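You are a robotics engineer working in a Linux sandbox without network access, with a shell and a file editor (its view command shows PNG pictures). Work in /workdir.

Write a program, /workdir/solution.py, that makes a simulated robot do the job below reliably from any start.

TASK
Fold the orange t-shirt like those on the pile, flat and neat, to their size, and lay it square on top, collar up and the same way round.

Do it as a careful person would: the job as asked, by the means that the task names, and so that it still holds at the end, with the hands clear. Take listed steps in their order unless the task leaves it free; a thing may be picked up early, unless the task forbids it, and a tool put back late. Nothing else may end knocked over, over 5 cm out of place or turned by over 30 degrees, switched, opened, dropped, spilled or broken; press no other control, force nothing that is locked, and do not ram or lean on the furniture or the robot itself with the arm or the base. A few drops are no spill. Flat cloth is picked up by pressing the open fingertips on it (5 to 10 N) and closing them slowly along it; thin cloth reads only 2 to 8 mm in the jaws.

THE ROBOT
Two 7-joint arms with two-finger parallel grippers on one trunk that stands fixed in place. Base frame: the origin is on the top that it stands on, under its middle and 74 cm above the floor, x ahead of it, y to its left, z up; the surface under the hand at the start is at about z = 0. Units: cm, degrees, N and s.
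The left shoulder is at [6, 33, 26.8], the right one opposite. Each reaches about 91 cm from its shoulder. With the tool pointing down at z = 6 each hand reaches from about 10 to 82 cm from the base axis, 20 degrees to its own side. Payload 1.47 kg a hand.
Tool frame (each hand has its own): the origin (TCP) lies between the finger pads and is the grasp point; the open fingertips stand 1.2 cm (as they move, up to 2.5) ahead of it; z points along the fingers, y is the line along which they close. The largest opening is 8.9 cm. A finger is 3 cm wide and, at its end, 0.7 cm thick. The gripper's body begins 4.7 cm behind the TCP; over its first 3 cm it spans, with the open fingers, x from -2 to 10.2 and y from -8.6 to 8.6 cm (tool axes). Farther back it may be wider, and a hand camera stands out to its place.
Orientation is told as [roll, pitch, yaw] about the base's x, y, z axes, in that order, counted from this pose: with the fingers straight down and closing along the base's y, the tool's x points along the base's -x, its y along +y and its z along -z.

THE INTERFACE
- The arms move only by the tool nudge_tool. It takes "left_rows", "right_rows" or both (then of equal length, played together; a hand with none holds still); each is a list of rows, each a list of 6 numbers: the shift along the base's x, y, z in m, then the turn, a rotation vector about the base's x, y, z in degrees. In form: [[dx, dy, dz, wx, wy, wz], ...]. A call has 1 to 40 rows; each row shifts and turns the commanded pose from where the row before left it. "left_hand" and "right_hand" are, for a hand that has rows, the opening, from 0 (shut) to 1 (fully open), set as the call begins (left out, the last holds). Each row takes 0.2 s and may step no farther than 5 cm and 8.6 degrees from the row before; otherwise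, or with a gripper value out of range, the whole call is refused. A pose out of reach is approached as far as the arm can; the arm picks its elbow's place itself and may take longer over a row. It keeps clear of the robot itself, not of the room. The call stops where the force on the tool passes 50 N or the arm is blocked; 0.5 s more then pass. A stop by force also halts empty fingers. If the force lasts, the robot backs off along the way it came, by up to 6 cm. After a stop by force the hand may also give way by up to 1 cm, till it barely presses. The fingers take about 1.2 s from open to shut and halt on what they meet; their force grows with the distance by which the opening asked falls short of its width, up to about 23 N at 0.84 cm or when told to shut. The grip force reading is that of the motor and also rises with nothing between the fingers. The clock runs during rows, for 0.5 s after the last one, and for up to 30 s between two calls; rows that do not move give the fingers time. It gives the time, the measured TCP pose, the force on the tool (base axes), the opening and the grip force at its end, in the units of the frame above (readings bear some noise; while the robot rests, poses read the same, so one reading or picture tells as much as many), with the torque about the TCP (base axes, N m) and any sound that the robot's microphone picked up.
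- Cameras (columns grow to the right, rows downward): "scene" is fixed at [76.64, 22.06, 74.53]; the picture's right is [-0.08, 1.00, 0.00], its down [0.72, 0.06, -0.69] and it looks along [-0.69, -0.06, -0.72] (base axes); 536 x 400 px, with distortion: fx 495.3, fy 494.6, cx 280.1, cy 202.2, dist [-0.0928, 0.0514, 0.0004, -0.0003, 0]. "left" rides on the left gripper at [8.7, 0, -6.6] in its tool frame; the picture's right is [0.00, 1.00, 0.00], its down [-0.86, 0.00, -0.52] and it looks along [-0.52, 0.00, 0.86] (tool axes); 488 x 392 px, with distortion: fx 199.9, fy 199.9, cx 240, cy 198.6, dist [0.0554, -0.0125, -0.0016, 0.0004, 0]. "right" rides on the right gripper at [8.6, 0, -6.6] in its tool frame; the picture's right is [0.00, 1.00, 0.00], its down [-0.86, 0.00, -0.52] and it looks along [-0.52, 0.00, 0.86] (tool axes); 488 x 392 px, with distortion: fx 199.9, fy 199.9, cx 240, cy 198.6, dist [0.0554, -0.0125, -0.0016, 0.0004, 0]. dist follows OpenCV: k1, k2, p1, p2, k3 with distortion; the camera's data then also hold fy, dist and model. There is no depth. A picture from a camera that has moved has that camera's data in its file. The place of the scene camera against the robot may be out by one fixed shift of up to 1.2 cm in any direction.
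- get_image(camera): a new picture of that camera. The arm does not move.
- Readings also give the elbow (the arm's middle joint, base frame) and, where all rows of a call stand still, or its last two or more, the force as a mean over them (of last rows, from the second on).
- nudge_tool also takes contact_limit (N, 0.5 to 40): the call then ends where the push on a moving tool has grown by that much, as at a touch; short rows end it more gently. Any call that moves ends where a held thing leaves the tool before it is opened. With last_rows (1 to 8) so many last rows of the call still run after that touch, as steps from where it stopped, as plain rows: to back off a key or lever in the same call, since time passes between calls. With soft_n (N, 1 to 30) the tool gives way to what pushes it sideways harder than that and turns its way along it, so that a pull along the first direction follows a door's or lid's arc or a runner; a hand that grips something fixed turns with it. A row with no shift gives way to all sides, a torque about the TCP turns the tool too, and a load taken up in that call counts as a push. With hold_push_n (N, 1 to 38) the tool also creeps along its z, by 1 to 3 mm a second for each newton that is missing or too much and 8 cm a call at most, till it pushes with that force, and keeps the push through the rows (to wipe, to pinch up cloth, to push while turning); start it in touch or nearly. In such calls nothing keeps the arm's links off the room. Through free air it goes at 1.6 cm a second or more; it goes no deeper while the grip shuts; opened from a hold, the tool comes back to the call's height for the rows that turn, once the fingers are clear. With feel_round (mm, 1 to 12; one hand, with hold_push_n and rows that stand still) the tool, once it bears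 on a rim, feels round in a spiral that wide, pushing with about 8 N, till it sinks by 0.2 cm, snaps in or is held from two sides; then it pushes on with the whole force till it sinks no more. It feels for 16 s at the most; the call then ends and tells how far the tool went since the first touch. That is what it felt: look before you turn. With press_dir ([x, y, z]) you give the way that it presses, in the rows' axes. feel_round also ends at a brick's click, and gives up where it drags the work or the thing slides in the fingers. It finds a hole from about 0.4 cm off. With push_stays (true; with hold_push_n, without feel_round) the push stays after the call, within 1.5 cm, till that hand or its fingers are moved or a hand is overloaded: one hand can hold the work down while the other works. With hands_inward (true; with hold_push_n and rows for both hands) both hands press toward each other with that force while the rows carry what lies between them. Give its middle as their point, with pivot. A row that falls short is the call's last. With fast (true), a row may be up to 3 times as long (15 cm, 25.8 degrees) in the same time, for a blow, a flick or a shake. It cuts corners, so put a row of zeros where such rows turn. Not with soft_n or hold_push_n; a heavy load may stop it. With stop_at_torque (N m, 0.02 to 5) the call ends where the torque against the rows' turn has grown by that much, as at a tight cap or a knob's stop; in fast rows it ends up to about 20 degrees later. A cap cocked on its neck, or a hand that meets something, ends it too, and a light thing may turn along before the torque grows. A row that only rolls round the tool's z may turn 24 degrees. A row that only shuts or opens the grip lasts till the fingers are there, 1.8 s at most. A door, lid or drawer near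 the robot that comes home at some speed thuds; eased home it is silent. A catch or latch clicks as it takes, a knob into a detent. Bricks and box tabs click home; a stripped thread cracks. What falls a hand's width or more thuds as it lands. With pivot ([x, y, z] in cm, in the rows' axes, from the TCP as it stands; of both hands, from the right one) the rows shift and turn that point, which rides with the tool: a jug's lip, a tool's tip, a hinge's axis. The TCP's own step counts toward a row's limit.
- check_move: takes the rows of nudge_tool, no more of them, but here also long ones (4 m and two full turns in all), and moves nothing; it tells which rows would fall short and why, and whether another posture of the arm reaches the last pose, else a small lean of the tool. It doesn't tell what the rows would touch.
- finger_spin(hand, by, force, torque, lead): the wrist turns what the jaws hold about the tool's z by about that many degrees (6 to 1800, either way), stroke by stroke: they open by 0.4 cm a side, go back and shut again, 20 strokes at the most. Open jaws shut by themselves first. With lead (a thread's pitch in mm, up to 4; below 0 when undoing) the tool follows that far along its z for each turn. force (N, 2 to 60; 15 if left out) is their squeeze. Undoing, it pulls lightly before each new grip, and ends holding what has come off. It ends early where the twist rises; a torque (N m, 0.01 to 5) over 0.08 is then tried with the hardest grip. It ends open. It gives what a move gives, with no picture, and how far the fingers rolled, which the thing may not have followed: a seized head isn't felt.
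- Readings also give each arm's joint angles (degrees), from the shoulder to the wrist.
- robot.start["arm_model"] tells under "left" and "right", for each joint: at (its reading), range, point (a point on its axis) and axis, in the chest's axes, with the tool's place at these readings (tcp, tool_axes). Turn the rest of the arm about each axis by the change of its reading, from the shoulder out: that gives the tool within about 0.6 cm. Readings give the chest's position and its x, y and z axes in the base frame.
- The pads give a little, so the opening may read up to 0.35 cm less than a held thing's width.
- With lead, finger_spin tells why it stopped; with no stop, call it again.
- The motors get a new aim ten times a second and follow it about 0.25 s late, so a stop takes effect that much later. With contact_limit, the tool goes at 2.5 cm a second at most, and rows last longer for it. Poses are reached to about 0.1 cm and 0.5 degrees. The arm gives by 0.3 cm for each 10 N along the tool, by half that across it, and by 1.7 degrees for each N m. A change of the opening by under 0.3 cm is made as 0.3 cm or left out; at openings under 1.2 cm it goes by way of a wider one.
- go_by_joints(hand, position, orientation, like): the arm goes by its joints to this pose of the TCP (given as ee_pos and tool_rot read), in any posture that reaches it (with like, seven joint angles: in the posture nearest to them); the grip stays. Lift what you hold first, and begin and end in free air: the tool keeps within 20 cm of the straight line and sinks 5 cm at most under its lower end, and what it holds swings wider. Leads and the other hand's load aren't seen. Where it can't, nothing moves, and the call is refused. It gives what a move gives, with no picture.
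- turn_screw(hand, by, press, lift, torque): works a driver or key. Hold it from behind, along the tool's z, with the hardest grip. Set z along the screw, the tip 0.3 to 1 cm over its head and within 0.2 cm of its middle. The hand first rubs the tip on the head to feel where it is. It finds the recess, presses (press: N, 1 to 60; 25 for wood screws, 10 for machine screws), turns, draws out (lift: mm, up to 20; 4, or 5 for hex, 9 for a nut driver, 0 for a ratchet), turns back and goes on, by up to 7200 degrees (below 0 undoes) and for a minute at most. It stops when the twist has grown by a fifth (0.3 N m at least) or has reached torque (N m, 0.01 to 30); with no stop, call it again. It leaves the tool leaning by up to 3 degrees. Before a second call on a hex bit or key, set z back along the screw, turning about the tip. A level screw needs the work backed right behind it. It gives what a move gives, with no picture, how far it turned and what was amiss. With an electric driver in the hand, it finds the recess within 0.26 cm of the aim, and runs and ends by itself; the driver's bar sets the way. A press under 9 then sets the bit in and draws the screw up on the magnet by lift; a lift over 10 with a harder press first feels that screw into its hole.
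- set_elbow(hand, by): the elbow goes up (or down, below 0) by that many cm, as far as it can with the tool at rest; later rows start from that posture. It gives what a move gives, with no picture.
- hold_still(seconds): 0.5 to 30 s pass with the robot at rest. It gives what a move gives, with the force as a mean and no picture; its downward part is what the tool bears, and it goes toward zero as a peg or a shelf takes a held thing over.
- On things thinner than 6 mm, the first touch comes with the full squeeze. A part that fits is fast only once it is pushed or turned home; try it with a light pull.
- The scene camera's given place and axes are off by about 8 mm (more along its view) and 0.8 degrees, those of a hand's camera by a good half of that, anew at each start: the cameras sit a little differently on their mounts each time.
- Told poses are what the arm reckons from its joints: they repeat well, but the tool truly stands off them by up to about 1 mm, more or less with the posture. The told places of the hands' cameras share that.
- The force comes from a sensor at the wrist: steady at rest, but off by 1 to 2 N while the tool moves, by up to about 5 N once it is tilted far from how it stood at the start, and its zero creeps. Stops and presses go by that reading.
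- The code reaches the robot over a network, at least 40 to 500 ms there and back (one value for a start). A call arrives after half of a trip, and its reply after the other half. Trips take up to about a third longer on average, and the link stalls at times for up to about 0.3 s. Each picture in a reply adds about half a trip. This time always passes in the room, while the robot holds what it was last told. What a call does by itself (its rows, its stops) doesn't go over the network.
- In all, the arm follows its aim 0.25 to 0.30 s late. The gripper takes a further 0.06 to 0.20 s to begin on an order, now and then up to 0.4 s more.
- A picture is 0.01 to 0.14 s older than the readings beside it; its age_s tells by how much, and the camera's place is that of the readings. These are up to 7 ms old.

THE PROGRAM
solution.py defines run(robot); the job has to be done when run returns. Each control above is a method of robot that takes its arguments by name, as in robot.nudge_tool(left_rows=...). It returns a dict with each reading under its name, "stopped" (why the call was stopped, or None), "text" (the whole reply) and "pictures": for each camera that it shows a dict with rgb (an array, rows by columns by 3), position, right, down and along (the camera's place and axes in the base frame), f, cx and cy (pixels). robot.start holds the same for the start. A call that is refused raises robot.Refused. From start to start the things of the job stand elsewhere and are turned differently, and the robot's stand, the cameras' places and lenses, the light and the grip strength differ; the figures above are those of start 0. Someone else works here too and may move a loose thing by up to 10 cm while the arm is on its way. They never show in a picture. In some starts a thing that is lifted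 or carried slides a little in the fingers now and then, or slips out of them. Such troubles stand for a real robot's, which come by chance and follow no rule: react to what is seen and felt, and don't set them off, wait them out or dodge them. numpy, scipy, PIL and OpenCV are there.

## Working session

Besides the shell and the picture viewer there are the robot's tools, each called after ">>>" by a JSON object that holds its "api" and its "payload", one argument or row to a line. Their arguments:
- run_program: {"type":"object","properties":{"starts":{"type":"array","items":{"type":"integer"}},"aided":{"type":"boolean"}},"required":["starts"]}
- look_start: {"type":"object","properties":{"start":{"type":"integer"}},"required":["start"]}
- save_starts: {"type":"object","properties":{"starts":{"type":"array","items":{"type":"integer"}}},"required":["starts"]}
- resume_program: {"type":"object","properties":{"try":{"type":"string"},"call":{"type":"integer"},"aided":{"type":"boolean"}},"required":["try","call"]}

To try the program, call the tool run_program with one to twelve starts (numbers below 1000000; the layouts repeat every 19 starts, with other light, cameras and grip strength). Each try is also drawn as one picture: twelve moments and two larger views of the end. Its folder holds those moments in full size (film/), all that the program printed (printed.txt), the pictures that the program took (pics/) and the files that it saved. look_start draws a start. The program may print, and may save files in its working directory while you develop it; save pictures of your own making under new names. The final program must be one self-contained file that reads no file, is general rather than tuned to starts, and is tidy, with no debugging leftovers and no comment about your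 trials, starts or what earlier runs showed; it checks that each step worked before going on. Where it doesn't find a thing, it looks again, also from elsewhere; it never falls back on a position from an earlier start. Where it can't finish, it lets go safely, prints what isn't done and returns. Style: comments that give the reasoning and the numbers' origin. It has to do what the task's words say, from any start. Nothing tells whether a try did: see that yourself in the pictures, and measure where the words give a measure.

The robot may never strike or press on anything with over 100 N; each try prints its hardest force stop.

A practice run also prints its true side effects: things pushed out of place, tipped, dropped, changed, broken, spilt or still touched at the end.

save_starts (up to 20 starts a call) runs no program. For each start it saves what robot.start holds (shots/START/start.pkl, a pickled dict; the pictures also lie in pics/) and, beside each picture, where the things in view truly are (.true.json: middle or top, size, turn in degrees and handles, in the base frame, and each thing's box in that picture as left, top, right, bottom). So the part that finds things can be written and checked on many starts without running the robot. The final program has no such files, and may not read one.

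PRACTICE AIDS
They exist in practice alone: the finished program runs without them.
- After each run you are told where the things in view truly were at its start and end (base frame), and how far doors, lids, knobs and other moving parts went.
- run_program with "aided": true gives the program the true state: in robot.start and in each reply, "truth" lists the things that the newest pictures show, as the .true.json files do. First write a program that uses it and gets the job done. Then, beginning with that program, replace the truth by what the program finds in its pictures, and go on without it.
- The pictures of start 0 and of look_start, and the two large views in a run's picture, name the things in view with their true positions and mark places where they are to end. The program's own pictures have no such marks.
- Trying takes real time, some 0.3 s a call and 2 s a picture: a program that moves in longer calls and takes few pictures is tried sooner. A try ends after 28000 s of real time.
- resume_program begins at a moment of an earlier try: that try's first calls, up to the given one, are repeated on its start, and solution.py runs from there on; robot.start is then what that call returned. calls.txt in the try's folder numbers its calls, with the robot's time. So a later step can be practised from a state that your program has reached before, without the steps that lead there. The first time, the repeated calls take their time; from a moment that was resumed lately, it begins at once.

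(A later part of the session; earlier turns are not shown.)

View /workdir/tmp/b.png

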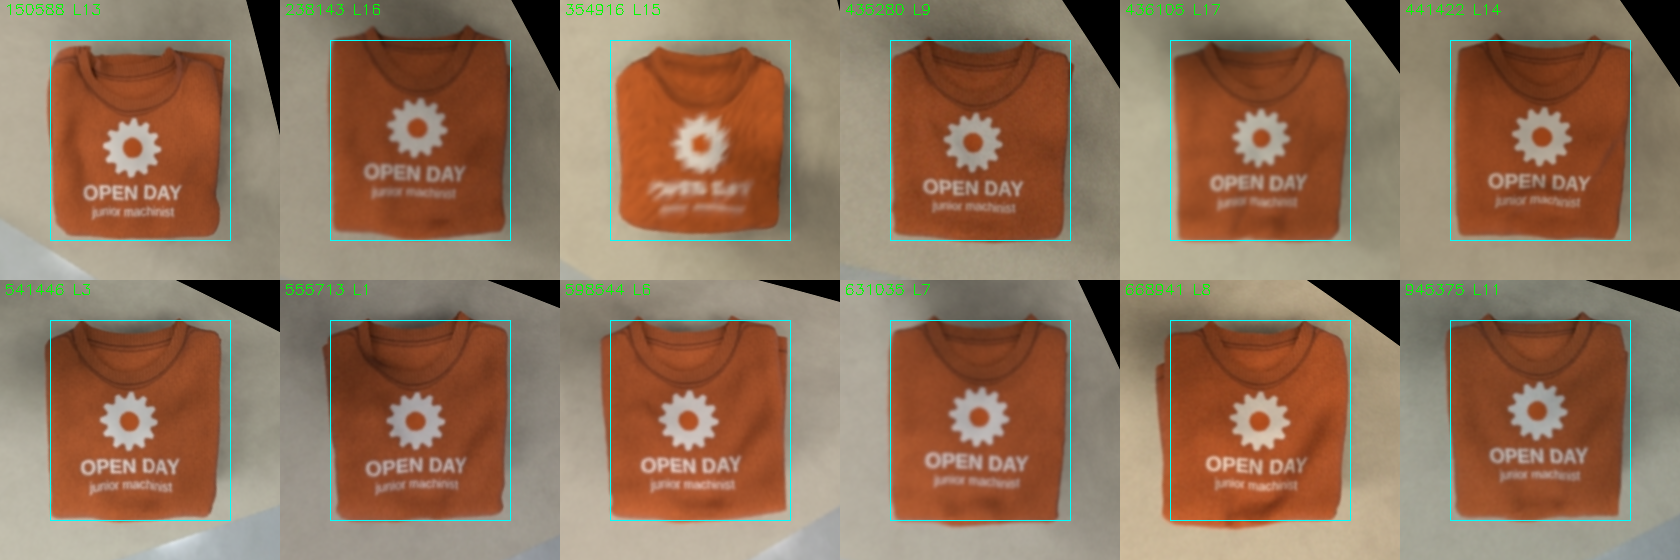

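```bash
cd /workdir; ls runs/054_start354916; cat runs/054_start354916/printed.txt; cat runs/054_start354916/calls.txt | cut -c1-260 | head -80
```

```text
calls.txt
film
film.png
pics
printed.txt
solution.py
Trouble: a move was stopped (stopped in row 3 (left hand): the arm was blocked (forearm on something outside); the commanded pose is now the measured one).
Trouble: a move was stopped (stopped in row 3 (left hand): the arm was blocked (forearm on something outside); the commanded pose is now the measured one).
Trouble: a move was stopped (stopped in row 3 (left hand): the arm was blocked (forearm on something outside); the commanded pose is now the measured one).
Trouble: a move was stopped (stopped in row 3 (left hand): the arm was blocked (forearm on something outside); the commanded pose is now the measured one).
Not done: the shirt is not folded on one side, folded on the other, folded in half, turned collar up, laid on the pile, smooth.
1 0.2 s get_image
2 3.8 s nudge_tool
3 10.0 s nudge_tool
4 10.3 s get_image
5 13.5 s nudge_tool
6 13.7 s get_image
7 16.0 s nudge_tool
8 16.3 s get_image
9 19.7 s nudge_tool
10 20.0 s get_image
11 23.6 s nudge_tool
12 23.8 s get_image
13 25.9 s nudge_tool
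14 26.2 s get_image
15 28.7 s nudge_tool
16 29.0 s get_image
17 32.1 s nudge_tool
18 32.4 s get_image
19 34.4 s nudge_tool
20 34.6 s get_image
21 36.7 s nudge_tool
22 37.0 s get_image
23 39.2 s nudge_tool
24 42.4 s nudge_tool
25 42.7 s get_image
26 45.3 s nudge_tool
27 50.1 s nudge_tool
28 51.6 s nudge_tool
29 53.0 s nudge_tool
30 54.4 s nudge_tool
31 56.4 s nudge_tool
32 59.0 s nudge_tool
33 59.3 s get_image
34 62.6 s nudge_tool
35 64.6 s nudge_tool
36 67.0 s nudge_tool
37 68.4 s nudge_tool
38 70.6 s nudge_tool
39 72.6 s nudge_tool
40 75.0 s nudge_tool
41 75.3 s get_image
42 77.8 s nudge_tool
43 79.8 s nudge_tool
44 82.3 s nudge_tool
45 83.7 s nudge_tool
46 85.2 s nudge_tool
47 87.2 s nudge_tool
48 89.8 s nudge_tool
49 90.1 s get_image
50 93.4 s nudge_tool
51 95.4 s nudge_tool
52 97.0 s nudge_tool
53 98.4 s nudge_tool
54 99.8 s nudge_tool
55 101.8 s nudge_tool
56 105.0 s nudge_tool
57 105.3 s get_image
58 107.0 s nudge_tool
59 108.0 s nudge_tool
```

```bash
cd /workdir; wc -l src/*; cat src/a_head.py src/b_arms.py
```

```text
   75 src/a_head.py
  172 src/b_arms.py
  250 src/c_eyes.py
  602 src/d_job.py
   14 src/z_dbg.py
 1113 total
"""Folds the orange t-shirt to the size of those on the pile and lays it on top of them.

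The shirt lies on its face. Both hands fold each side, with its sleeve, over the back, bring the
hem up to the shoulders and turn the packet over like a page, so that its collar shows. Only the
left arm reaches the pile, and a packet that hangs from one hand falls into pleats; so that hand
draws it by its fold round the pile and up over the collars, and smooths it there. Every step is
planned from a picture of a hand's camera, checked by another, and tried again if it did not work.

Units: cm, degrees and N, in the base frame.
"""
import contextlib
import itertools
from functools import partial

import cv2
import numpy as np
from scipy.optimize import least_squares
from scipy.spatial import cKDTree
from scipy.spatial.transform import Rotation

HANDS = ("left", "right")
UP = np.array([0.0, 0.0, 1.0])
SHOULDER = {"left": np.array([6.0, 33.0]), "right": np.array([6.0, -33.0])}
FULL_OPEN = 8.9                     # the jaws' largest opening
TIP = 2.5                           # from the TCP to the tips of the shut fingers
LENS = np.array([-8.7, 0.0, 9.1])   # the hand's camera from those tips, upright at yaw 0
EMPTY = 0.09                        # one ply, doubled, reads 0.15 in the jaws; empty jaws read 0
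HALF_SPAN = 7.3                     # half the least distance of two hands' fingertips
FOLD_OPENING = 3.6                  # astride a packet's fold: one finger presses 3.2 cm inside it,
FOLD_INSET = 1.4                    # past the rounds of all plies, the other stands 0.4 outside
PRINT = 10.0                        # cm2 of white that mark a shirt's face; its print has 35
ROUND = 24.5                        # half the pile's diagonal, half a packet's width and 2 to spare
TOLERANCE = 2.5                     # the task's, for the size and for the edges
TRIES = 4                           # for each step
import pickle, time  # DEV
LOG = open('log.txt', 'w')  # DEV
T0 = time.time()  # DEV
def note(*a): print(*[np.round(x, 2).tolist() if isinstance(x, (np.ndarray, float, np.floating)) else x for x in a], file=LOG, flush=True)  # DEV
V = {}  # DEV


class Trouble(Exception):
    """A step did not go as planned; the job lets go, looks again and may repeat it."""


def unit(degrees):
    return np.array([np.cos(np.radians(degrees)), np.sin(np.radians(degrees))])


def heading(vector):
    return np.degrees(np.arctan2(vector[1], vector[0]))


def nearest_turn(angle, to, period=360.0):
    """The equivalent of `angle` that lies closest to `to`."""
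    return to + (angle - to + period / 2) % period - period / 2


class Frame:
    """Axes on the table: u runs toward a garment's collar, v to the right of that."""

    def __init__(self, origin, angle):
        self.origin, self.angle = np.array(origin, float), angle
        self.u, self.v = unit(angle), unit(angle - 90)

    def at(self, u, v):
        return self.origin + u * self.u + v * self.v

    def local(self, points):
        return (np.asarray(points) - self.origin) @ np.array([self.u, self.v]).T

    def moved(self, u, v):
        return Frame(self.at(u, v), self.angle)


# ---------------------------------------------------------------- moving the hands

def pose(xy, z, yaw, lean=(0.0, 0.0)):
    """A hand's pose: where its shut fingertips are, its yaw and its lean.

    The lean is a level vector, in degrees, toward which the fingers point. The yaw is not
    wrapped: it stays between -360 and 0, the ends of the wrist's turn for an arm that points
    ahead, so that straight blends of these poses never cross the wrist's stop.
    """
    return np.array([xy[0], xy[1], z, yaw, lean[0], lean[1]], float)


def at_height(p, z):
    return np.r_[p[:2], z, p[3:]]


def tilt(lean):
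    return Rotation.from_rotvec([lean[1], -lean[0], 0.0], degrees=True)


def tcp_of(p):
    turn = tilt(p[4:]) * Rotation.from_euler("z", p[3], degrees=True)
    return p[:3] + TIP * turn.apply(UP), turn


def view_pose(xy, height, yaw):
    """Puts the hand's camera over xy.

    It looks 31 degrees in toward the fingers; with the hand pitched by half of that, what lies
    straight below it shows well clear of them.
    """
    p = pose(xy, height, yaw, -15 * unit(yaw))
    p[:3] -= tcp_of(p)[1].apply(LENS)
    return p


def within_reach(hand, p):
    """Leans a hand about its fingertips, as far as its wrist needs to stay in a good range.

    By the arm's model the wrist is 27 cm up the tool, and the arm is stretched with it 63 cm
    from the shoulder (plus an offset of 7.6). Close in, the elbow backs out behind the
    shoulder, where the left arm has the wall: the inner bound keeps it within 10 cm.
    The last joint stops 355 degrees short of the arm's heading; the elbow can lend 7 more.
    """
    arm, p = heading(p[:2] - SHOULDER[hand]), p.copy()
    outward, p[3] = unit(arm), max(p[3], arm - 362)
    inner = np.interp(p[2], [1, 3, 6, 9, 13, 21], [11.5, 16, 21.5, 25.5, 27.5, 28.5])
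    for _ in range(4):
        wrist = p[:3] + tilt(p[4:]).apply(np.r_[-7.6 * outward, 27]) - np.r_[SHOULDER[hand], 26.8]
        excess = max(np.linalg.norm(wrist) - 63, 0) - max(inner - wrist[:2] @ outward, 0)
        p[4:] += np.degrees(excess / 27) * outward
    return p


def blend(hand, start, end, rows):
    """The poses of a straight move. A hand that starts out of range comes into it by degrees."""
    lack = within_reach(hand, start) - start
    return [within_reach(hand, start + (end - start) * t) - (1 - t) * lack
            for t in np.linspace(0, 1, rows + 1)[1:]]


class Arms:
    """Moves the hands through absolute poses, and raises Trouble where they do not get there."""

    def __init__(self, robot):
        self.robot = robot
        self.at = {hand: np.zeros(6) for hand in HANDS}
        self.n = 0  # DEV
        self._read(robot.start, self.at)

    def _read(self, reply, expected):
        self.reply = reply
        for hand in HANDS:
            turn = Rotation.from_euler("xyz", reply[hand + "_tool_rot"], degrees=True)
            fingers = turn.apply(-UP)
            lean = fingers[:2] * np.degrees(1 / np.sinc(np.arccos(min(1.0, -fingers[2])) / np.pi))
            yaw = heading((tilt(lean).inv() * turn).apply([1.0, 0.0, 0.0]))
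            tip = np.array(reply[hand + "_ee_pos"]) + TIP * fingers
            self.at[hand] = pose(tip, tip[2], nearest_turn(yaw, expected[hand][3]), lean)

    def _call(self, control, arguments, expected):
        """Tells whether the call was carried out. A refused one may have been broken off on its
        way, so the hands' poses are then read anew."""
        try:
            reply, carried_out = control(**arguments), True
        except self.robot.Refused as refusal:
            print(f"A move was refused: {refusal}.")
            note('REFUSED', refusal)  # DEV
            reply, carried_out = self.robot.hold_still(seconds=0.5), False
        self._read(reply, expected)
        self.n += 1; d = reply  # DEV
        note(f"[{self.n}] t={d['time_s']} real={time.time()-T0:.0f}", {k: len(x) if 'rows' in k else round(x * 8.9, 1) if '_hand' in k else x for k, x in arguments.items() if k not in ('position', 'orientation', 'like')}, d['stopped'] or '', *[l for l in d['text'].split('\n') if 'reach' in l or 'short' in l or 'sound' in l or 'heard' in l])  # DEV
        for h in [h for h in HANDS if h + '_rows' in arguments or arguments.get('hand') == h]: note('    ', h[0], np.round(self.at[h], 1), 'F', d[h + '_force'], 'w', d[h + '_width'], 'g', d[h + '_grasp_force'], 'q', [int(q) for q in d[h + '_joint angles']])  # DEV
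        if reply["stopped"]:
            raise Trouble(f"a move was stopped ({reply['stopped']})")
        return carried_out

    def progress(self, ways):
        """The index of those poses, on equally long ways, that the hands are nearest to."""
        return np.argmin(sum(np.linalg.norm(np.array(way) - self.at[hand], axis=1)
                             for hand, way in ways.items()))

    def _nudge(self, tracks, opening, options):
        """One call with a pose a row. If it is broken off, the rest is sent again."""
        goal = {**self.at, **{hand: track[-1] for hand, track in tracks.items()}}
        for _ in range(TRIES):
            arguments = dict(options)
            for hand, track in tracks.items():
                stations = [tcp_of(p) for p in [self.at[hand]] + track]
                arguments[hand + "_rows"] = [
                    np.r_[(b - a) / 100, (rb * ra.inv()).as_rotvec(degrees=True)].tolist()
                    for (a, ra), (b, rb) in zip(stations, stations[1:])]
                if opening is not None:
                    arguments[hand + "_hand"] = opening / FULL_OPEN
            if self._call(self.robot.nudge_tool, arguments, goal):
                break
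            done = self.progress(tracks)
            tracks = {hand: track[done:] for hand, track in tracks.items()}
        else:
            raise Trouble("a move was refused again and again")
        # Poses are met to 0.1 cm; only a pressing hand may be higher or lower.
        axes = 2 if "hold_push_n" in options else 3
        for hand in tracks:
            if np.linalg.norm((self.at[hand] - goal[hand])[:axes]) > 1.5:
                raise Trouble(f"the {hand} hand fell short of its aim")

    def move(self, ways, opening=None, step=4.2):
        """Takes each hand through its poses, in step with the other, `step` cm a row at most."""
        if not all(np.isfinite(way).all() for way in ways.values()):
            raise Trouble("the picture gave no place to go to")
        tracks = {hand: [self.at[hand]] for hand in ways}
        for leg in range(max(len(way) for way in ways.values())):
            for rows in range(1, 90):
                legs = {hand: blend(hand, tracks[hand][-1], way[min(leg, len(way) - 1)], rows)
                        for hand, way in ways.items()}
                steps = np.concatenate([np.diff(tracks[hand][-1:] + legs[hand], axis=0)
                                        for hand in ways])
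                # A row may go 5 cm and turn 8.6 degrees.
                if (np.linalg.norm(steps[:, :3], axis=1).max() <= step
                        and np.linalg.norm(steps[:, 3:], axis=1).max() <= 8.0):
                    break
            for hand in ways:
                tracks[hand] += legs[hand]
        # A call takes 40 rows. Cloth is carried in shorter ones, as long ones may be broken off.
        rows, most = len(tracks[next(iter(ways))]) - 1, 12 if any(map(self.holds, ways)) else 40
        for part in np.array_split(np.arange(1, rows + 1), np.ceil(rows / most)):
            self._nudge({hand: [track[i] for i in part] for hand, track in tracks.items()},
                        opening, {})

    def stay(self, hands, rows, opening=None, **options):
        self._nudge({hand: [self.at[hand]] * rows for hand in hands}, opening, options)

    def centre_left_elbow(self):
        """Brings the left elbow back over its arm; dodging the other arm swings it to the wall."""
        p = self.at["left"]
        arm, (place, turn) = heading(p[:2] - SHOULDER["left"]), tcp_of(p)
        # With the third and the fifth joint at zero, the whole arm lies in one upright plane.
        arguments = dict(hand="left", position=place.tolist(),
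                         orientation=turn.as_euler("xyz", degrees=True).tolist(),
                         like=[-arm, 0, 0, 116, 0, 62, p[3] - arm + 180])
        if not self._call(self.robot.go_by_joints, arguments, dict(self.at)):
            raise Trouble("the left elbow could not be brought back")

    def raised(self, hand, z):
        """The hand's pose as it stands, but at least z high."""
        return at_height(self.at[hand], max(self.at[hand][2], z))

    def holds(self, hand):
        """Whether the jaws are shut on cloth, which reads 0.8 cm at the most."""
        return EMPTY < self.reply[hand + "_width"] < 1.5
```

```bash
cd /workdir; cat src/c_eyes.py
```

```text
# ---------------------------------------------------------------- seeing

class Shot:
    """One picture of the named camera, with the outlines of the orange things in it."""

    def __init__(self, name, picture, mounts):
        self.name, self.picture, self.mounts = name, picture, mounts
        self.rgb = cv2.GaussianBlur(np.asarray(picture["rgb"], np.float32), (0, 0), 0.7)
        self.matrix = np.array([[picture["f"], 0, picture["cx"]],
                                [0, picture.get("fy", picture["f"]), picture["cy"]], [0, 0, 1.0]])
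        self.dist = np.array(picture.get("dist", np.zeros(5)), float)
        self.blobs = self._find_blobs()

    def _find_blobs(self):
        """Each as (rays of its outline, which of them are a true edge and not a hidden one)."""
        fine = cv2.resize(self.rgb, None, fx=2, fy=2, interpolation=cv2.INTER_LINEAR)
        red, green, blue = np.moveaxis(fine, 2, 0)
        # (R - G) / (R + G) is about 0.35 on the cloth and 0.05 on the table, in any light.
        dark = red < 0.27 * np.percentile(red, 80)
        orange = ((red - green) > 0.19 * (red + green + 10)) & (green > 0.9 * blue) & ~dark
        orange = cv2.morphologyEx(orange.astype(np.uint8), cv2.MORPH_OPEN, np.ones((3, 3)))
        # The black fingers, the gripper's body at the bottom and the rim cut outlines off.
        hidden = cv2.morphologyEx(dark.astype(np.uint8), cv2.MORPH_OPEN, np.ones((9, 9)))
        hidden[-130:] = 1
        labels = cv2.connectedComponents(hidden)[1]
        hidden = (labels == labels[-1, 0]).astype(np.uint8)
        hidden[:1], hidden[:, :1], hidden[:, -1:] = 1, 1, 1
        hidden = cv2.dilate(hidden, np.ones((13, 13)))
        blobs = []
        for contour in cv2.findContours(orange, cv2.RETR_EXTERNAL, cv2.CHAIN_APPROX_NONE)[0]:
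            if cv2.contourArea(contour) > 3000:
                pixels = contour[::2, 0]
                seen = hidden[pixels[:, 1], pixels[:, 0]] == 0
                blobs.append((self.rays((pixels - 0.5) / 2), seen))
        return blobs

    def rays(self, pixels):
        flat = cv2.undistortPoints(np.asarray(pixels, float)[:, None], self.matrix, self.dist)[:, 0]
        return np.c_[flat, np.ones(len(flat))]

    def camera(self, mount=None):
        """Place and axes of the camera, with the mount's error (shift, turn) taken out."""
        mount = self.mounts[self.name] if mount is None else mount
        axes = np.array([self.picture[axis] for axis in ("right", "down", "along")], float).T
        return (np.array(self.picture["position"], float) + axes @ mount[:3],
                axes @ Rotation.from_rotvec(mount[3:], degrees=True).as_matrix())

    def on_plane(self, rays, z, mount=None):
        place, axes = self.camera(mount)
        ways = rays @ axes.T
        return place[:2] + ways[:, :2] * ((place[2] - z) / np.maximum(-ways[:, 2:], 0.05))

    def from_above(self, frame, us, vs, z):
        """The picture redrawn on the level z: a row for each of us, a column for each of vs."""
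        u, v = np.meshgrid(us, vs, indexing="ij")
        points = np.c_[frame.at(u.reshape(-1, 1), v.reshape(-1, 1)), np.full(u.size, z)]
        place, axes = self.camera()
        pixels = cv2.projectPoints((points - place) @ axes, np.zeros(3), np.zeros(3),
                                   self.matrix, self.dist)[0]
        return cv2.remap(self.rgb, pixels.reshape(*u.shape, 2).astype(np.float32), None,
                         cv2.INTER_LINEAR)

    def outlines(self, z):
        return [Outline(self, rays, seen, z) for rays, seen in self.blobs]

    def outline_near(self, xy, z, least_area=120.0):
        """The orange thing on the level z that is nearest to xy, or None."""
        found = [o for o in self.outlines(z) if least_area < o.area < 2500]
        return max(found, default=None, key=lambda o: cv2.pointPolygonTest(
            o.points.astype(np.float32), tuple(map(float, xy)), True))


class Outline:
    """The outline of an orange thing, taken to lie on the level z."""

    def __init__(self, shot, rays, seen, z):
        self.shot, self.rays, self.seen, self.z = shot, rays, seen, z
        self.points = shot.on_plane(rays, z)
        moments = cv2.moments(self.points.astype(np.float32))
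        self.area = moments["m00"]
        self.centre = np.array([moments["m10"], moments["m01"]]) / max(self.area, 1e-6)
        self.whole = seen.mean() > 0.985

    def on_level(self, z):
        return Outline(self.shot, self.rays, self.seen, z)

    def square_angle(self, near):
        """The direction, of four, that most of the outline runs along or across."""
        chords = np.roll(self.points, -10, 0) - np.roll(self.points, 10, 0)
        angles, lengths = heading(chords.T), np.hypot(*chords.T)
        best = max(range(90), key=lambda a: lengths @ (abs(nearest_turn(angles, a, 90) - a) < 5))
        for _ in range(3):
            turned = nearest_turn(angles, best, 90)
            close = abs(turned - best) < 8
            best = np.average(turned[close], weights=lengths[close])
        return nearest_turn(best, near, 90)

    def white_print(self, shot=None, z=None):
        """The middle of the white print inside the outline, and the area that it covers.

        It is taken from the outline's own picture and level, unless others are given.
        """
        frame, grid = Frame(self.centre, 90), np.arange(-16, 16, 0.1)
        blue = (shot or self.shot).from_above(frame, grid, grid, z or self.z)[..., 2]
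        corners = np.round((frame.local(self.points)[:, ::-1] + 16) / 0.1).astype(np.int32)
        inside = cv2.fillPoly(np.zeros(blue.shape, np.uint8), [corners], 1)
        inside = cv2.erode(inside, np.ones((15, 15))) > 0
        # The orange cloth has little blue in it; the print has three times as much or more.
        cloth = np.median(blue[inside])
        weight = np.clip((blue - 1.6 * cloth - 15) / (cloth + 15), 0, 1) * inside
        total = weight.sum() + 1e-6
        return frame.at(weight.sum(1) @ grid / total, weight.sum(0) @ grid / total), total * 0.01

    def collar_span(self, frame):
        """The distance between the collar's ends, which stand out of the top edge about 5 cm to
        either side of frame.u."""
        u, v = frame.local(self.points).T
        ends = [v[near & (u > u[near].max() - 0.1)].mean()
                for near in (abs(v - 4.3) < 2.3, abs(v + 4.3) < 2.3)]
        return ends[0] - ends[1]

    def share_on(self, other, xy, radius=11.0):
        """How much of what shows of this outline around xy lies on the other one."""
        near = self.points[self.seen & (np.linalg.norm(self.points - xy, axis=1) < radius)]
        return np.mean(cKDTree(other.points).query(near)[0] < 0.9) if len(near) > 20 else 0.0


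class Shirt:
    """The shirt at its full length, in a frame set on the hem below the middle of the collar."""

    def __init__(self, outline, angle=None):
        self.outline = outline
        if angle is None:
            # Of the four sides of an open shirt only the hem is a long straight edge.
            def flush(a):
                u = outline.points @ unit(a)
                rim = outline.points[u < u.min() + 1.5]
                return len(rim) * np.ptp(rim @ unit(a - 90))
            angle = max(outline.square_angle(135) + np.array([0, 90, -90, -180]), key=flush)
        frame = Frame(outline.centre, outline.square_angle(angle))
        u, v = frame.local(outline.points).T
        # The two ends of the collar, some 10 cm apart, are the highest points of the outline.
        ends = []
        for _ in range(2):
            free = abs(v - ends[0][1]) > 6 if ends else np.isfinite(v)
            peak = np.flatnonzero(free)[np.argmax(u[free])]
            ends.append((u[peak], v[(u > u[peak] - 0.3) & (abs(v - v[peak]) < 2)].mean()))
        top, middle = np.mean(ends, 0)
        hem = np.median(u[(u < u.min() + 4) & (abs(v - middle) < 6)])
        self.frame, self.length = frame.moved(hem, middle), top - hem
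        self.u, self.v = self.frame.local(outline.points).T

    def edge(self, side, low, high):
        """How far the edge on one side (+1 or -1) lies from the middle line, between two u."""
        return np.median(side * self.v[(side * self.v > 0) & (self.u > low) & (self.u < high)])

    def reach(self, side, low, high):
        """The same for the farthest point."""
        return np.max(side * self.v[(self.u > low) & (self.u < high)])

    def hem_corner(self, side):
        out = self.edge(side, 1.5, 4.5)
        beside = (side * self.v > out - 4) & (side * self.v < out - 1) & (self.u < 6)
        return np.array([np.median(self.u[beside]), side * out])

    def cuff(self, side):
        """The upper and the lower corner of a sleeve that stands out."""
        points, out = np.c_[self.u, self.v], side * self.v
        sleeve = points[(out > out.max() - 6) & (self.u > 0.4 * self.length)]
        return points[np.argmax(out)], sleeve[np.argmax(sleeve @ [-1.0, 0.3 * side])]


class Packet:
    """A folded shirt, in a frame set on its middle."""

    def __init__(self, outline, angle):
        self.outline = outline
        frame = Frame(outline.centre, outline.square_angle(angle))
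        points = frame.local(outline.points)
        low, high = points.min(0), points.max(0)
        self.frame = frame.moved(*(low + high) / 2)
        self.length, self.width = self.size = high - low
        self.u, self.v = self.frame.local(outline.points).T

    def fold_at(self, v):
        """The u of the folded edge, which lies opposite the collar. Near a corner it is read a
        little farther in, so that no points of the side edge are mixed in."""
        v = np.clip(v, 3.5 - self.width / 2, self.width / 2 - 3.5)
        return np.median(self.u[(self.u < 4 - self.length / 2) & (abs(self.v - v) < 1.5)])

    def edge(self, side, low, high):
        return np.median(side * self.v[(side * self.v > 0) & (self.u > low) & (self.u < high)])


class Pile(Packet):
    """The top shirt of the pile, from its outlines in a view from aside and one from above."""

    def __init__(self, outlines):
        # The two lines of sight to the middle of the print cross at the height of the top.
        rows, sums = [], []
        for o in outlines:
            place = o.shot.camera()[0]
            slope = (o.white_print()[0] - place[:2]) / (o.z - place[2])
            rows += [[1, 0, -slope[0]], [0, 1, -slope[1]]]
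            sums += list(place[:2] - slope * place[2])
        crossing = np.linalg.lstsq(np.array(rows), np.array(sums), rcond=None)[0]
        if np.abs(np.array(rows) @ crossing - sums).max() > 0.5 or not 1 < crossing[2] < 15:
            raise Trouble("the pile moved while it was measured")
        self.print_at, self.top = crossing[:2], crossing[2]
        # A folded shirt is widest about 1 cm under its top. The print lies low on the chest, so
        # the collar is on the far side of the middle from it.
        above = outlines[-1].on_level(self.top - 1)
        super().__init__(above, heading(above.centre - self.print_at))


def fit_mounts(outlines):
    """Finds how the two hand cameras sit on their mounts from views of one flat outline.

    The told camera poses are off by about 0.45 cm and 0.45 degrees, which would put an edge
    up to 1 cm wrong; the hands' own poses are good to 0.1 cm. So the errors are those that
    make all views agree. Returns them and the share of the outlines that then agrees.
    """
    def placed(errors):
        return [o.shot.on_plane(o.rays, o.z, errors.reshape(2, 6)[HANDS.index(o.shot.name)])
                for o in outlines]

    def misfit(errors):
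        points = placed(errors)
        gaps = [((points[i][mine] - points[j][theirs]) * normals).sum(1)
                for i, mine, j, theirs, normals in links]
        # Neighbouring points err alike, so each counts as if it were only good to 0.8 cm.
        return np.concatenate([np.concatenate(gaps) / 0.8, errors / usual])

    errors, usual = np.zeros(12), np.tile([0.3, 0.3, 0.45, 0.3, 0.3, 0.3], 2)
    for reach in (2.0, 1.0, 0.5, 0.4):
        points, links, shares = placed(errors), [], np.eye(len(outlines))
        for i, j in itertools.permutations(range(len(outlines)), 2):
            mine = np.flatnonzero(outlines[i].seen)[::5]
            gap, theirs = cKDTree(points[j]).query(points[i][mine])
            shown = outlines[j].seen[theirs]
            keep = shown & (gap < reach)
            along = (np.roll(points[j], -4, 0) - np.roll(points[j], 4, 0))[theirs[keep]]
            normals = along[:, ::-1] * [1, -1] / (np.hypot(*along.T)[:, None] + 1e-9)
            links.append((i, mine[keep], j, theirs[keep], normals))
            shares[i, j] = keep.sum() / max(shown.sum(), 1)
        errors = least_squares(misfit, errors).x
    note('mounts', errors, 'shares', np.maximum(shares, shares.T).min(0))  # DEV
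    return dict(zip(HANDS, errors.reshape(2, 6))), np.maximum(shares, shares.T).min()
```

```bash
cd /workdir; sed -n 1,320p src/d_job.py
```

```text
# ---------------------------------------------------------------- ways for the cloth

def arc(start, end, height, lean=(0.0, 0.0), count=14):
    """Poses on half an ellipse from start to end, leaning by `lean` more at its top."""
    way = []
    for t in np.linspace(0, 1, count + 1)[1:]:
        p = start + (end - start) * t
        p[:2] = start[:2] + (end[:2] - start[:2]) * (1 - np.cos(np.pi * t)) / 2
        p[2] += height * np.sin(np.pi * t)
        p[4:] += np.asarray(lean) * np.sin(np.pi * t)
        way.append(p)
    return way


def corner_pose(frame, uv, z, lean=0.0, apart=9.0):
    """One of two hands on an edge that lies across frame.u; the jaws close along u.

    The right hand's camera then stands out toward the left hand. Upright, they would touch with
    the fingertips 15.7 cm apart; each degree that they lean apart gains 0.165 cm.
    """
    return pose(frame.at(*uv), z, frame.angle - 270,
                lean * frame.u - np.sign(uv[1]) * apart * frame.v)


def drawbar(z):
    """How far behind a hand that tows at the height z the packet bears on the table.

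    A drawn packet follows like a cart whose axle is the middle of the part that lies on the
    table. That part begins 4 cm behind the hand and ends with what the lift leaves of the packet.
    """
    return np.interp(z, [5, 9], [11.0, 8.3])


def towing_pose(axle, course, z, twist=0.0):
    """The left hand as it draws a packet by its fold, in the direction `course`.

    While the axle goes straight ahead or stands, nothing is scrubbed sideways, which would kink
    the fold beside the fingers and make a corner droop.
    """
    return pose(axle + drawbar(z) * unit(course), z, course - 270 + twist)


def way_round(pile, grip):
    """Places of the axle and courses, on a spiral from the grip to the pile's collar side."""
    course = grip[3] + 270
    axle = grip[:2] - drawbar(0) * unit(course)
    # Measured from the side that faces the robot, since the table ends behind the pile.
    first, last = (nearest_turn(a, 180) for a in (heading(axle - pile.origin), pile.angle))
    spare = np.linalg.norm(axle - pile.origin) - ROUND
    way = []
    for t in np.linspace(0, 1, 11)[1:]:
        ahead = pile.origin + (ROUND + spare * (1 - t) ** 2) * unit(first + (last - first) * t)
        # Over a short way the packet slides rather than turns: 5 degrees a cm at the most.
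        limit = 5 * np.linalg.norm(ahead - axle)
        course += np.clip(nearest_turn(heading(ahead - axle), course) - course, -limit, limit)
        axle = ahead
        way.append((axle, course))
    return way


# ---------------------------------------------------------------- the job

class Job:
    def __init__(self, robot):
        self.robot, self.arms = robot, Arms(robot)
        self.mounts = {camera: np.zeros(6) for camera in HANDS + ("scene",)}
        self.shirt = None       # as last seen at its full length
        self.collar = None      # the span of its collar, lying flat
        self.packet = None      # as last seen folded in half
        self.expected = None    # the packet's frame by the hands' last work on it
        self.pile = None        # as last seen without the shirt
        self.stack = None       # the pile with the shirt on it
        self.poor_grips = 0     # how often the packet's corners had to be let go again
        self.smoothed = False   # whether the fingers have been over the shirt on the pile

    def steps(self):
        """Each as (what it is for, the check that it is done, the work that does it)."""
        return [
            ("found", lambda: self.shirt is not None, self.survey),
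            ("compared with the pile", lambda: self.pile is not None, self.measure_pile),
            ("folded on one side", partial(self.is_side_in, 1), partial(self.fold_side, 1)),
            ("folded on the other", partial(self.is_side_in, -1), partial(self.fold_side, -1)),
            ("folded in half", self.is_halved, self.fold_in_half),
            ("turned collar up", self.is_face_up, self.turn_over),
            ("laid on the pile", self.is_on_pile, self.lay_on_pile),
            ("smooth", self.is_smooth, self.smooth),
        ]

    def bring_about(self, done, work):
        """Checks, works and checks again, a few times over. Tells whether it is done."""
        for tries_left in range(TRIES, -1, -1):
            try:
                if done():
                    return True
                if tries_left:
                    work()
            # An outline that is too odd to be measured raises ValueError.
            except (Trouble, ValueError, self.robot.Refused) as trouble:
                print(f"Trouble: {trouble}.")
                note('TROUBLE', trouble)  # DEV
                self.let_go()
        return False

    # ------------------------------------------------------------ looking

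    def shoot(self, camera):
        reply = self.robot.get_image(camera=camera)
        hand = camera; self.arms.n += 1; tag = getattr(self, 'tag', hand)  # DEV
        pickle.dump(dict(reply["pictures"][hand], hand=hand, mount=self.mounts.get(hand, np.zeros(6)), truth=reply.get('truth'), o=getattr(self, 'F0', Frame((45, 2), 135)).origin, u=getattr(self, 'F0', Frame((45, 2), 135)).u), open(f'p{self.arms.n:03d}_{tag}.pkl', 'wb'))  # DEV
        note(f'[{self.arms.n}] pic {hand} {tag}')  # DEV
        return Shot(camera, reply["pictures"][camera], self.mounts)

    def left_aside(self):
        """Takes the left hand up and out of the right camera's view."""
        arms = self.arms
        way = [arms.raised("left", 10), pose((52, 44), 20, np.clip(arms.at["left"][3], -225, -90))]
        if np.linalg.norm(arms.at["left"][:3] - way[-1][:3]) > 1:
            # Round the front of the left arm's foot, which its hand cannot pass closely.
            if arms.at["left"][0] < 25:
                way.insert(1, pose((34, 14), 12, way[-1][3]))
            arms.move({"left": way, "right": [arms.raised("right", 14)]}, FULL_OPEN)

    def right_aside(self):
        """Takes the right hand out of the left one's way, to where its camera sees the pile."""
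        aside = pose((58, 4), 30, -110, 60 * unit(70))
        self.arms.move({"right": [self.arms.raised("right", 20), aside]}, FULL_OPEN)

    def look(self, hand, xy, z, height, yaw):
        """The whole outline of the cloth around xy, from above; if need be from several sides."""
        for turn in (yaw, yaw, -135, -60 if yaw < -135 else -210):
            # The picture reaches farther on the fingers' side, so the camera stands a little back.
            view = view_pose(xy - 0.11 * height * unit(turn), height, turn)
            self.arms.move({hand: [view]}, FULL_OPEN)
            outline = self.shoot(hand).outline_near(xy, z)
            if outline is not None and outline.whole:
                return outline
            if outline is not None:
                xy = outline.centre
        raise Trouble("the shirt is not to be seen as a whole")

    def look_at_shirt(self):
        """From 44 cm up the picture takes in the open shirt, which lies about 0.3 cm thick."""
        frame = self.shirt.frame
        self.left_aside()
        return self.look("right", frame.at(self.shirt.length / 2, 0), 0.3, 44, frame.angle - 360)

    def look_at_packet(self, hand):
        """Finds the folded shirt on the table; its edges are widest about 0.8 cm above it."""
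        outline = self.look(hand, self.expected.origin, 0.8, 32, -135)
        packet = Packet(outline, self.expected.angle)
        note('PACKET', self.tag, packet.frame.origin, packet.frame.angle, 'size', packet.width, packet.length, 'fill', outline.area / packet.width / packet.length, 'print', packet.frame.local(outline.white_print()[0]), outline.white_print()[1])  # DEV
        if np.linalg.norm(packet.frame.origin - self.pile.frame.origin) < self.pile.width:
            raise Trouble("the shirt is not to be told from the pile")
        # A packet fills over four fifths of the rectangle round it, a heap two thirds.
        fill = outline.area / packet.size.prod()
        if fill < 0.75 or np.abs(packet.size - self.pile.size).max() > 6:
            raise Trouble("the shirt does not lie as a packet")
        self.packet = packet

    def survey(self):
        """Finds the shirt, and calibrates both cameras on its outline from several sides."""
        self.tag = 'first'  # DEV
        # The fixed camera shows roughly where it lies; it covers some 1200 cm2, the pile a third
        # of that. If the arms hide it there, the search begins below the right hand.
        below = self.arms.at["right"][:2]
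        rough = self.shoot("scene").outline_near(below, 0.3, least_area=700)
        self.left_aside()
        outlines = [self.look("right", rough.centre if rough else below, 0.3, 44, -215)]
        middle = outlines[0].centre
        # Views that differ in height and in place show a mount's turn, those that differ in
        # yaw show its shift. The left hand keeps in front of its foot, for its elbow's sake.
        views = [("right", (8, 8), 30, -135), ("right", (-2, -10), 34, -135),
                 ("right", (2, -6), 30, -45), ("left", (22, 20), 32, -90),
                 ("left", (12, 0), 32, -90), ("left", (12, 6), 34, -150)]
        self.tag = 'cal'  # DEV
        for hand, offset, height, yaw in views:
            ways = {hand: [view_pose(middle + offset, height, yaw)]}
            if hand == "left":
                ways["right"] = [pose((40, -24), 24, -135)]
            self.arms.move(ways, FULL_OPEN)
            outlines.append(self.shoot(hand).outline_near(middle, 0.3))
        outlines = [o for o in outlines if o is not None]
        mounts, agreement = fit_mounts(outlines)
        if agreement < 0.6 or len(outlines) < 6:
            raise Trouble("the views of the shirt do not agree")
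        self.mounts.update(mounts)
        self.shirt = Shirt(outlines[0].on_level(0.3))
        self.collar = self.shirt.outline.collar_span(self.shirt.frame)
        self.F0 = self.shirt.frame  # DEV

    def find_pile(self):
        """The pile as it stands now: its place, the way its collars point, its size and height."""
        # The search begins beside the shirt, on the left arm's side of the table.
        guess = self.shirt.frame.at(16, 42) if self.pile is None else self.pile.frame.origin

        def view(xy, height):
            way = [self.arms.raised("left", 16), view_pose(xy, height, -90)]
            self.arms.move({"left": way}, FULL_OPEN)
            # The level is a first guess, good enough to tell a printed packet from other things.
            found = [o for o in self.shoot("left").outlines(6.0)
                     if 200 < o.area < 800 and o.white_print()[1] > PRINT]
            return min(found, key=lambda o: np.linalg.norm(o.centre - guess), default=None)

        for offset in ((0, 0), (-6, 16), (-6, -16)):
            found = view(guess + offset, 38)
            if found is not None:
                break
        else:
            raise Trouble("the pile is not to be seen")
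        aside, above = (view(found.centre + offset, 34) for offset in ((-14, 1), (0, 1)))
        if aside is None or above is None or not above.whole:
            raise Trouble("the pile is not to be seen as a whole")
        pile = Pile([aside, above])  # DEV
        note('PILE', pile.frame.origin, pile.frame.angle - 90, 'size', pile.width, pile.length, 'top', pile.top, 'print', pile.frame.local(pile.print_at))  # DEV
        return Pile([aside, above])

    def measure_pile(self):
        self.tag = 'pile'  # DEV
        self.pile = self.find_pile()
        picked(self)  # DEV

    # ------------------------------------------------------------ holding cloth

    def pinch(self, grips, outline, opening, force, clear):
        """Pinches the cloth at the given poses; `clear` is a height just over the cloth."""
        arms, hands = self.arms, list(grips)
        arms.move({hand: [at_height(p, clear + 2)] for hand, p in grips.items()}, opening)
        self.tag = 'hover'  # DEV
        for hand, p in grips.items():
            there = self.shoot(hand).outline_near(p[:2], outline.z, 30)
            note('share', hand, there and there.share_on(outline, p[:2]))  # DEV
            # From so close a thick edge is seen aslant, and only two thirds of it may match.
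            if there is None or there.share_on(outline, p[:2]) < 0.4:
                raise Trouble("the shirt no longer lies where it was seen")
        arms.move({hand: [at_height(p, clear)] for hand, p in grips.items()})
        # The press closes in at 1.6 cm a second or more, and a row takes 0.2 s.
        arms.stay(hands, 3 + int(np.ceil(2.4 * clear)), hold_push_n=force)
        if any(abs(arms.reply[hand + "_force"][2] - force) > 3 for hand in hands):
            arms.stay(hands, 3, hold_push_n=force)
        arms.stay(hands, 2, 0.0, hold_push_n=force)
        arms.stay(hands, 1)
        note('PINCH', [arms.reply[h + '_width'] for h in hands])  # DEV
        if not all(arms.holds(hand) for hand in hands):
            raise Trouble("a pinch caught no cloth")

    def carry(self, ways, no_return, step=4.2):
        """Carries the cloth along the ways. If a hand loses it, the other still sets it down.

        It goes back if that happens before the share `no_return` of the way, else it goes on.
        """
        ways = {hand: [self.arms.at[hand]] + way for hand, way in ways.items()}
        try:
            self.arms.move({hand: way[1:] for hand, way in ways.items()}, step=step)
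        except Trouble:
            if all(self.arms.holds(hand) for hand in ways):
                raise
            done, count = self.arms.progress(ways), len(next(iter(ways.values())))
            rest = slice(done, None, 1 if done >= no_return * count else -1)
            self.arms.move({hand: way[rest] for hand, way in ways.items()}, step=step)

    def release(self, hands, onward=(0.0, 0.0), opening=5.0):
        """Opens wide, so that the pinched ridge springs flat, and leaves along `onward`.

        Cloth can cling to a fingertip and would be dragged off its place; a twist of the hand to
        either side, just over the cloth, drops it where it belongs.
        """
        self.arms.stay(hands, 1, opening)
        # Each as (cm onward, cm up, degrees of twist).
        stations = [(2, 0, 0), (3, 2, 0), (3, 4.6, 0), (3, 4.6, 30), (3, 4.6, -30), (3, 4.6, 0)]
        self.arms.move({hand: [self.arms.at[hand] + np.r_[np.multiply(out, onward), up, turn, 0, 0]
                               for out, up, turn in stations] for hand in hands}, step=1.4)

    def part_hands(self):
        """Takes two hands that have worked side by side up, apart and back from the left foot."""
        frame, ways = self.shirt.frame, {}
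        for hand, side in zip(HANDS, (1, -1)):
            p = self.arms.raised(hand, 9)
            ways[hand] = [p, pose(p[:2] - 8 * frame.u + 6 * side * frame.v, 13, p[3])]
        self.arms.move(ways)

    def let_go(self):
        """Sets down whatever the hands hold, opens them and lifts them clear."""
        arms = self.arms
        with contextlib.suppress(Trouble, self.robot.Refused):
            ways = {}
            for hand in filter(arms.holds, HANDS):
                p = arms.at[hand]
                # 15 cm is half the pile's diagonal and the width of a finger.
                over_pile = np.linalg.norm(p[:2] - self.pile.frame.origin) < 15
                # Fingers that opened while they pressed would push the top ply into wrinkles.
                ways[hand] = [at_height(p, 2.6 + over_pile * self.pile.top)]
            if ways:
                arms.move(ways, step=2.0)
        with contextlib.suppress(Trouble, self.robot.Refused):
            arms.stay(HANDS, 1, 5.0)
        with contextlib.suppress(Trouble, self.robot.Refused):
            if self.shirt and np.linalg.norm(arms.at["left"][:2] - arms.at["right"][:2]) < 20:
                self.part_hands()
            arms.move({hand: [arms.raised(hand, 13)] for hand in HANDS})

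    # ------------------------------------------------------------ the sides

    def crease(self):
        """How far from the middle line the sides are folded. The pile's rim is rounded, so its
        outline reads a little under its width."""
        return (self.pile.width + 0.3) / 2

    def hands_for(self, side):
        """The hands that have work on this side: the left one its sleeve, the right one its hem."""
        shirt = self.shirt
        out = {"left": shirt.reach(side, 0.6 * shirt.length, shirt.length),
               "right": shirt.hem_corner(side)[1] * side}
        return [hand for hand in HANDS if out[hand] > self.crease() + TOLERANCE]

    def is_side_in(self, side):
        self.tag = 'top%d' % (side < 0)  # DEV
        self.shirt = Shirt(self.look_at_shirt(), self.shirt.frame.angle)
        s = self.shirt  # DEV
        note('SHIRT', self.tag, s.frame.origin, s.frame.angle, 'len', s.length, 'edges-', np.array([s.edge(-1, a, a + 3) for a in (1.5, 10, 18, 26, 32)]), 'edges+', np.array([s.edge(1, a, a + 3) for a in (1.5, 10, 18, 26, 32)]))  # DEV
        return not self.hands_for(side)
```

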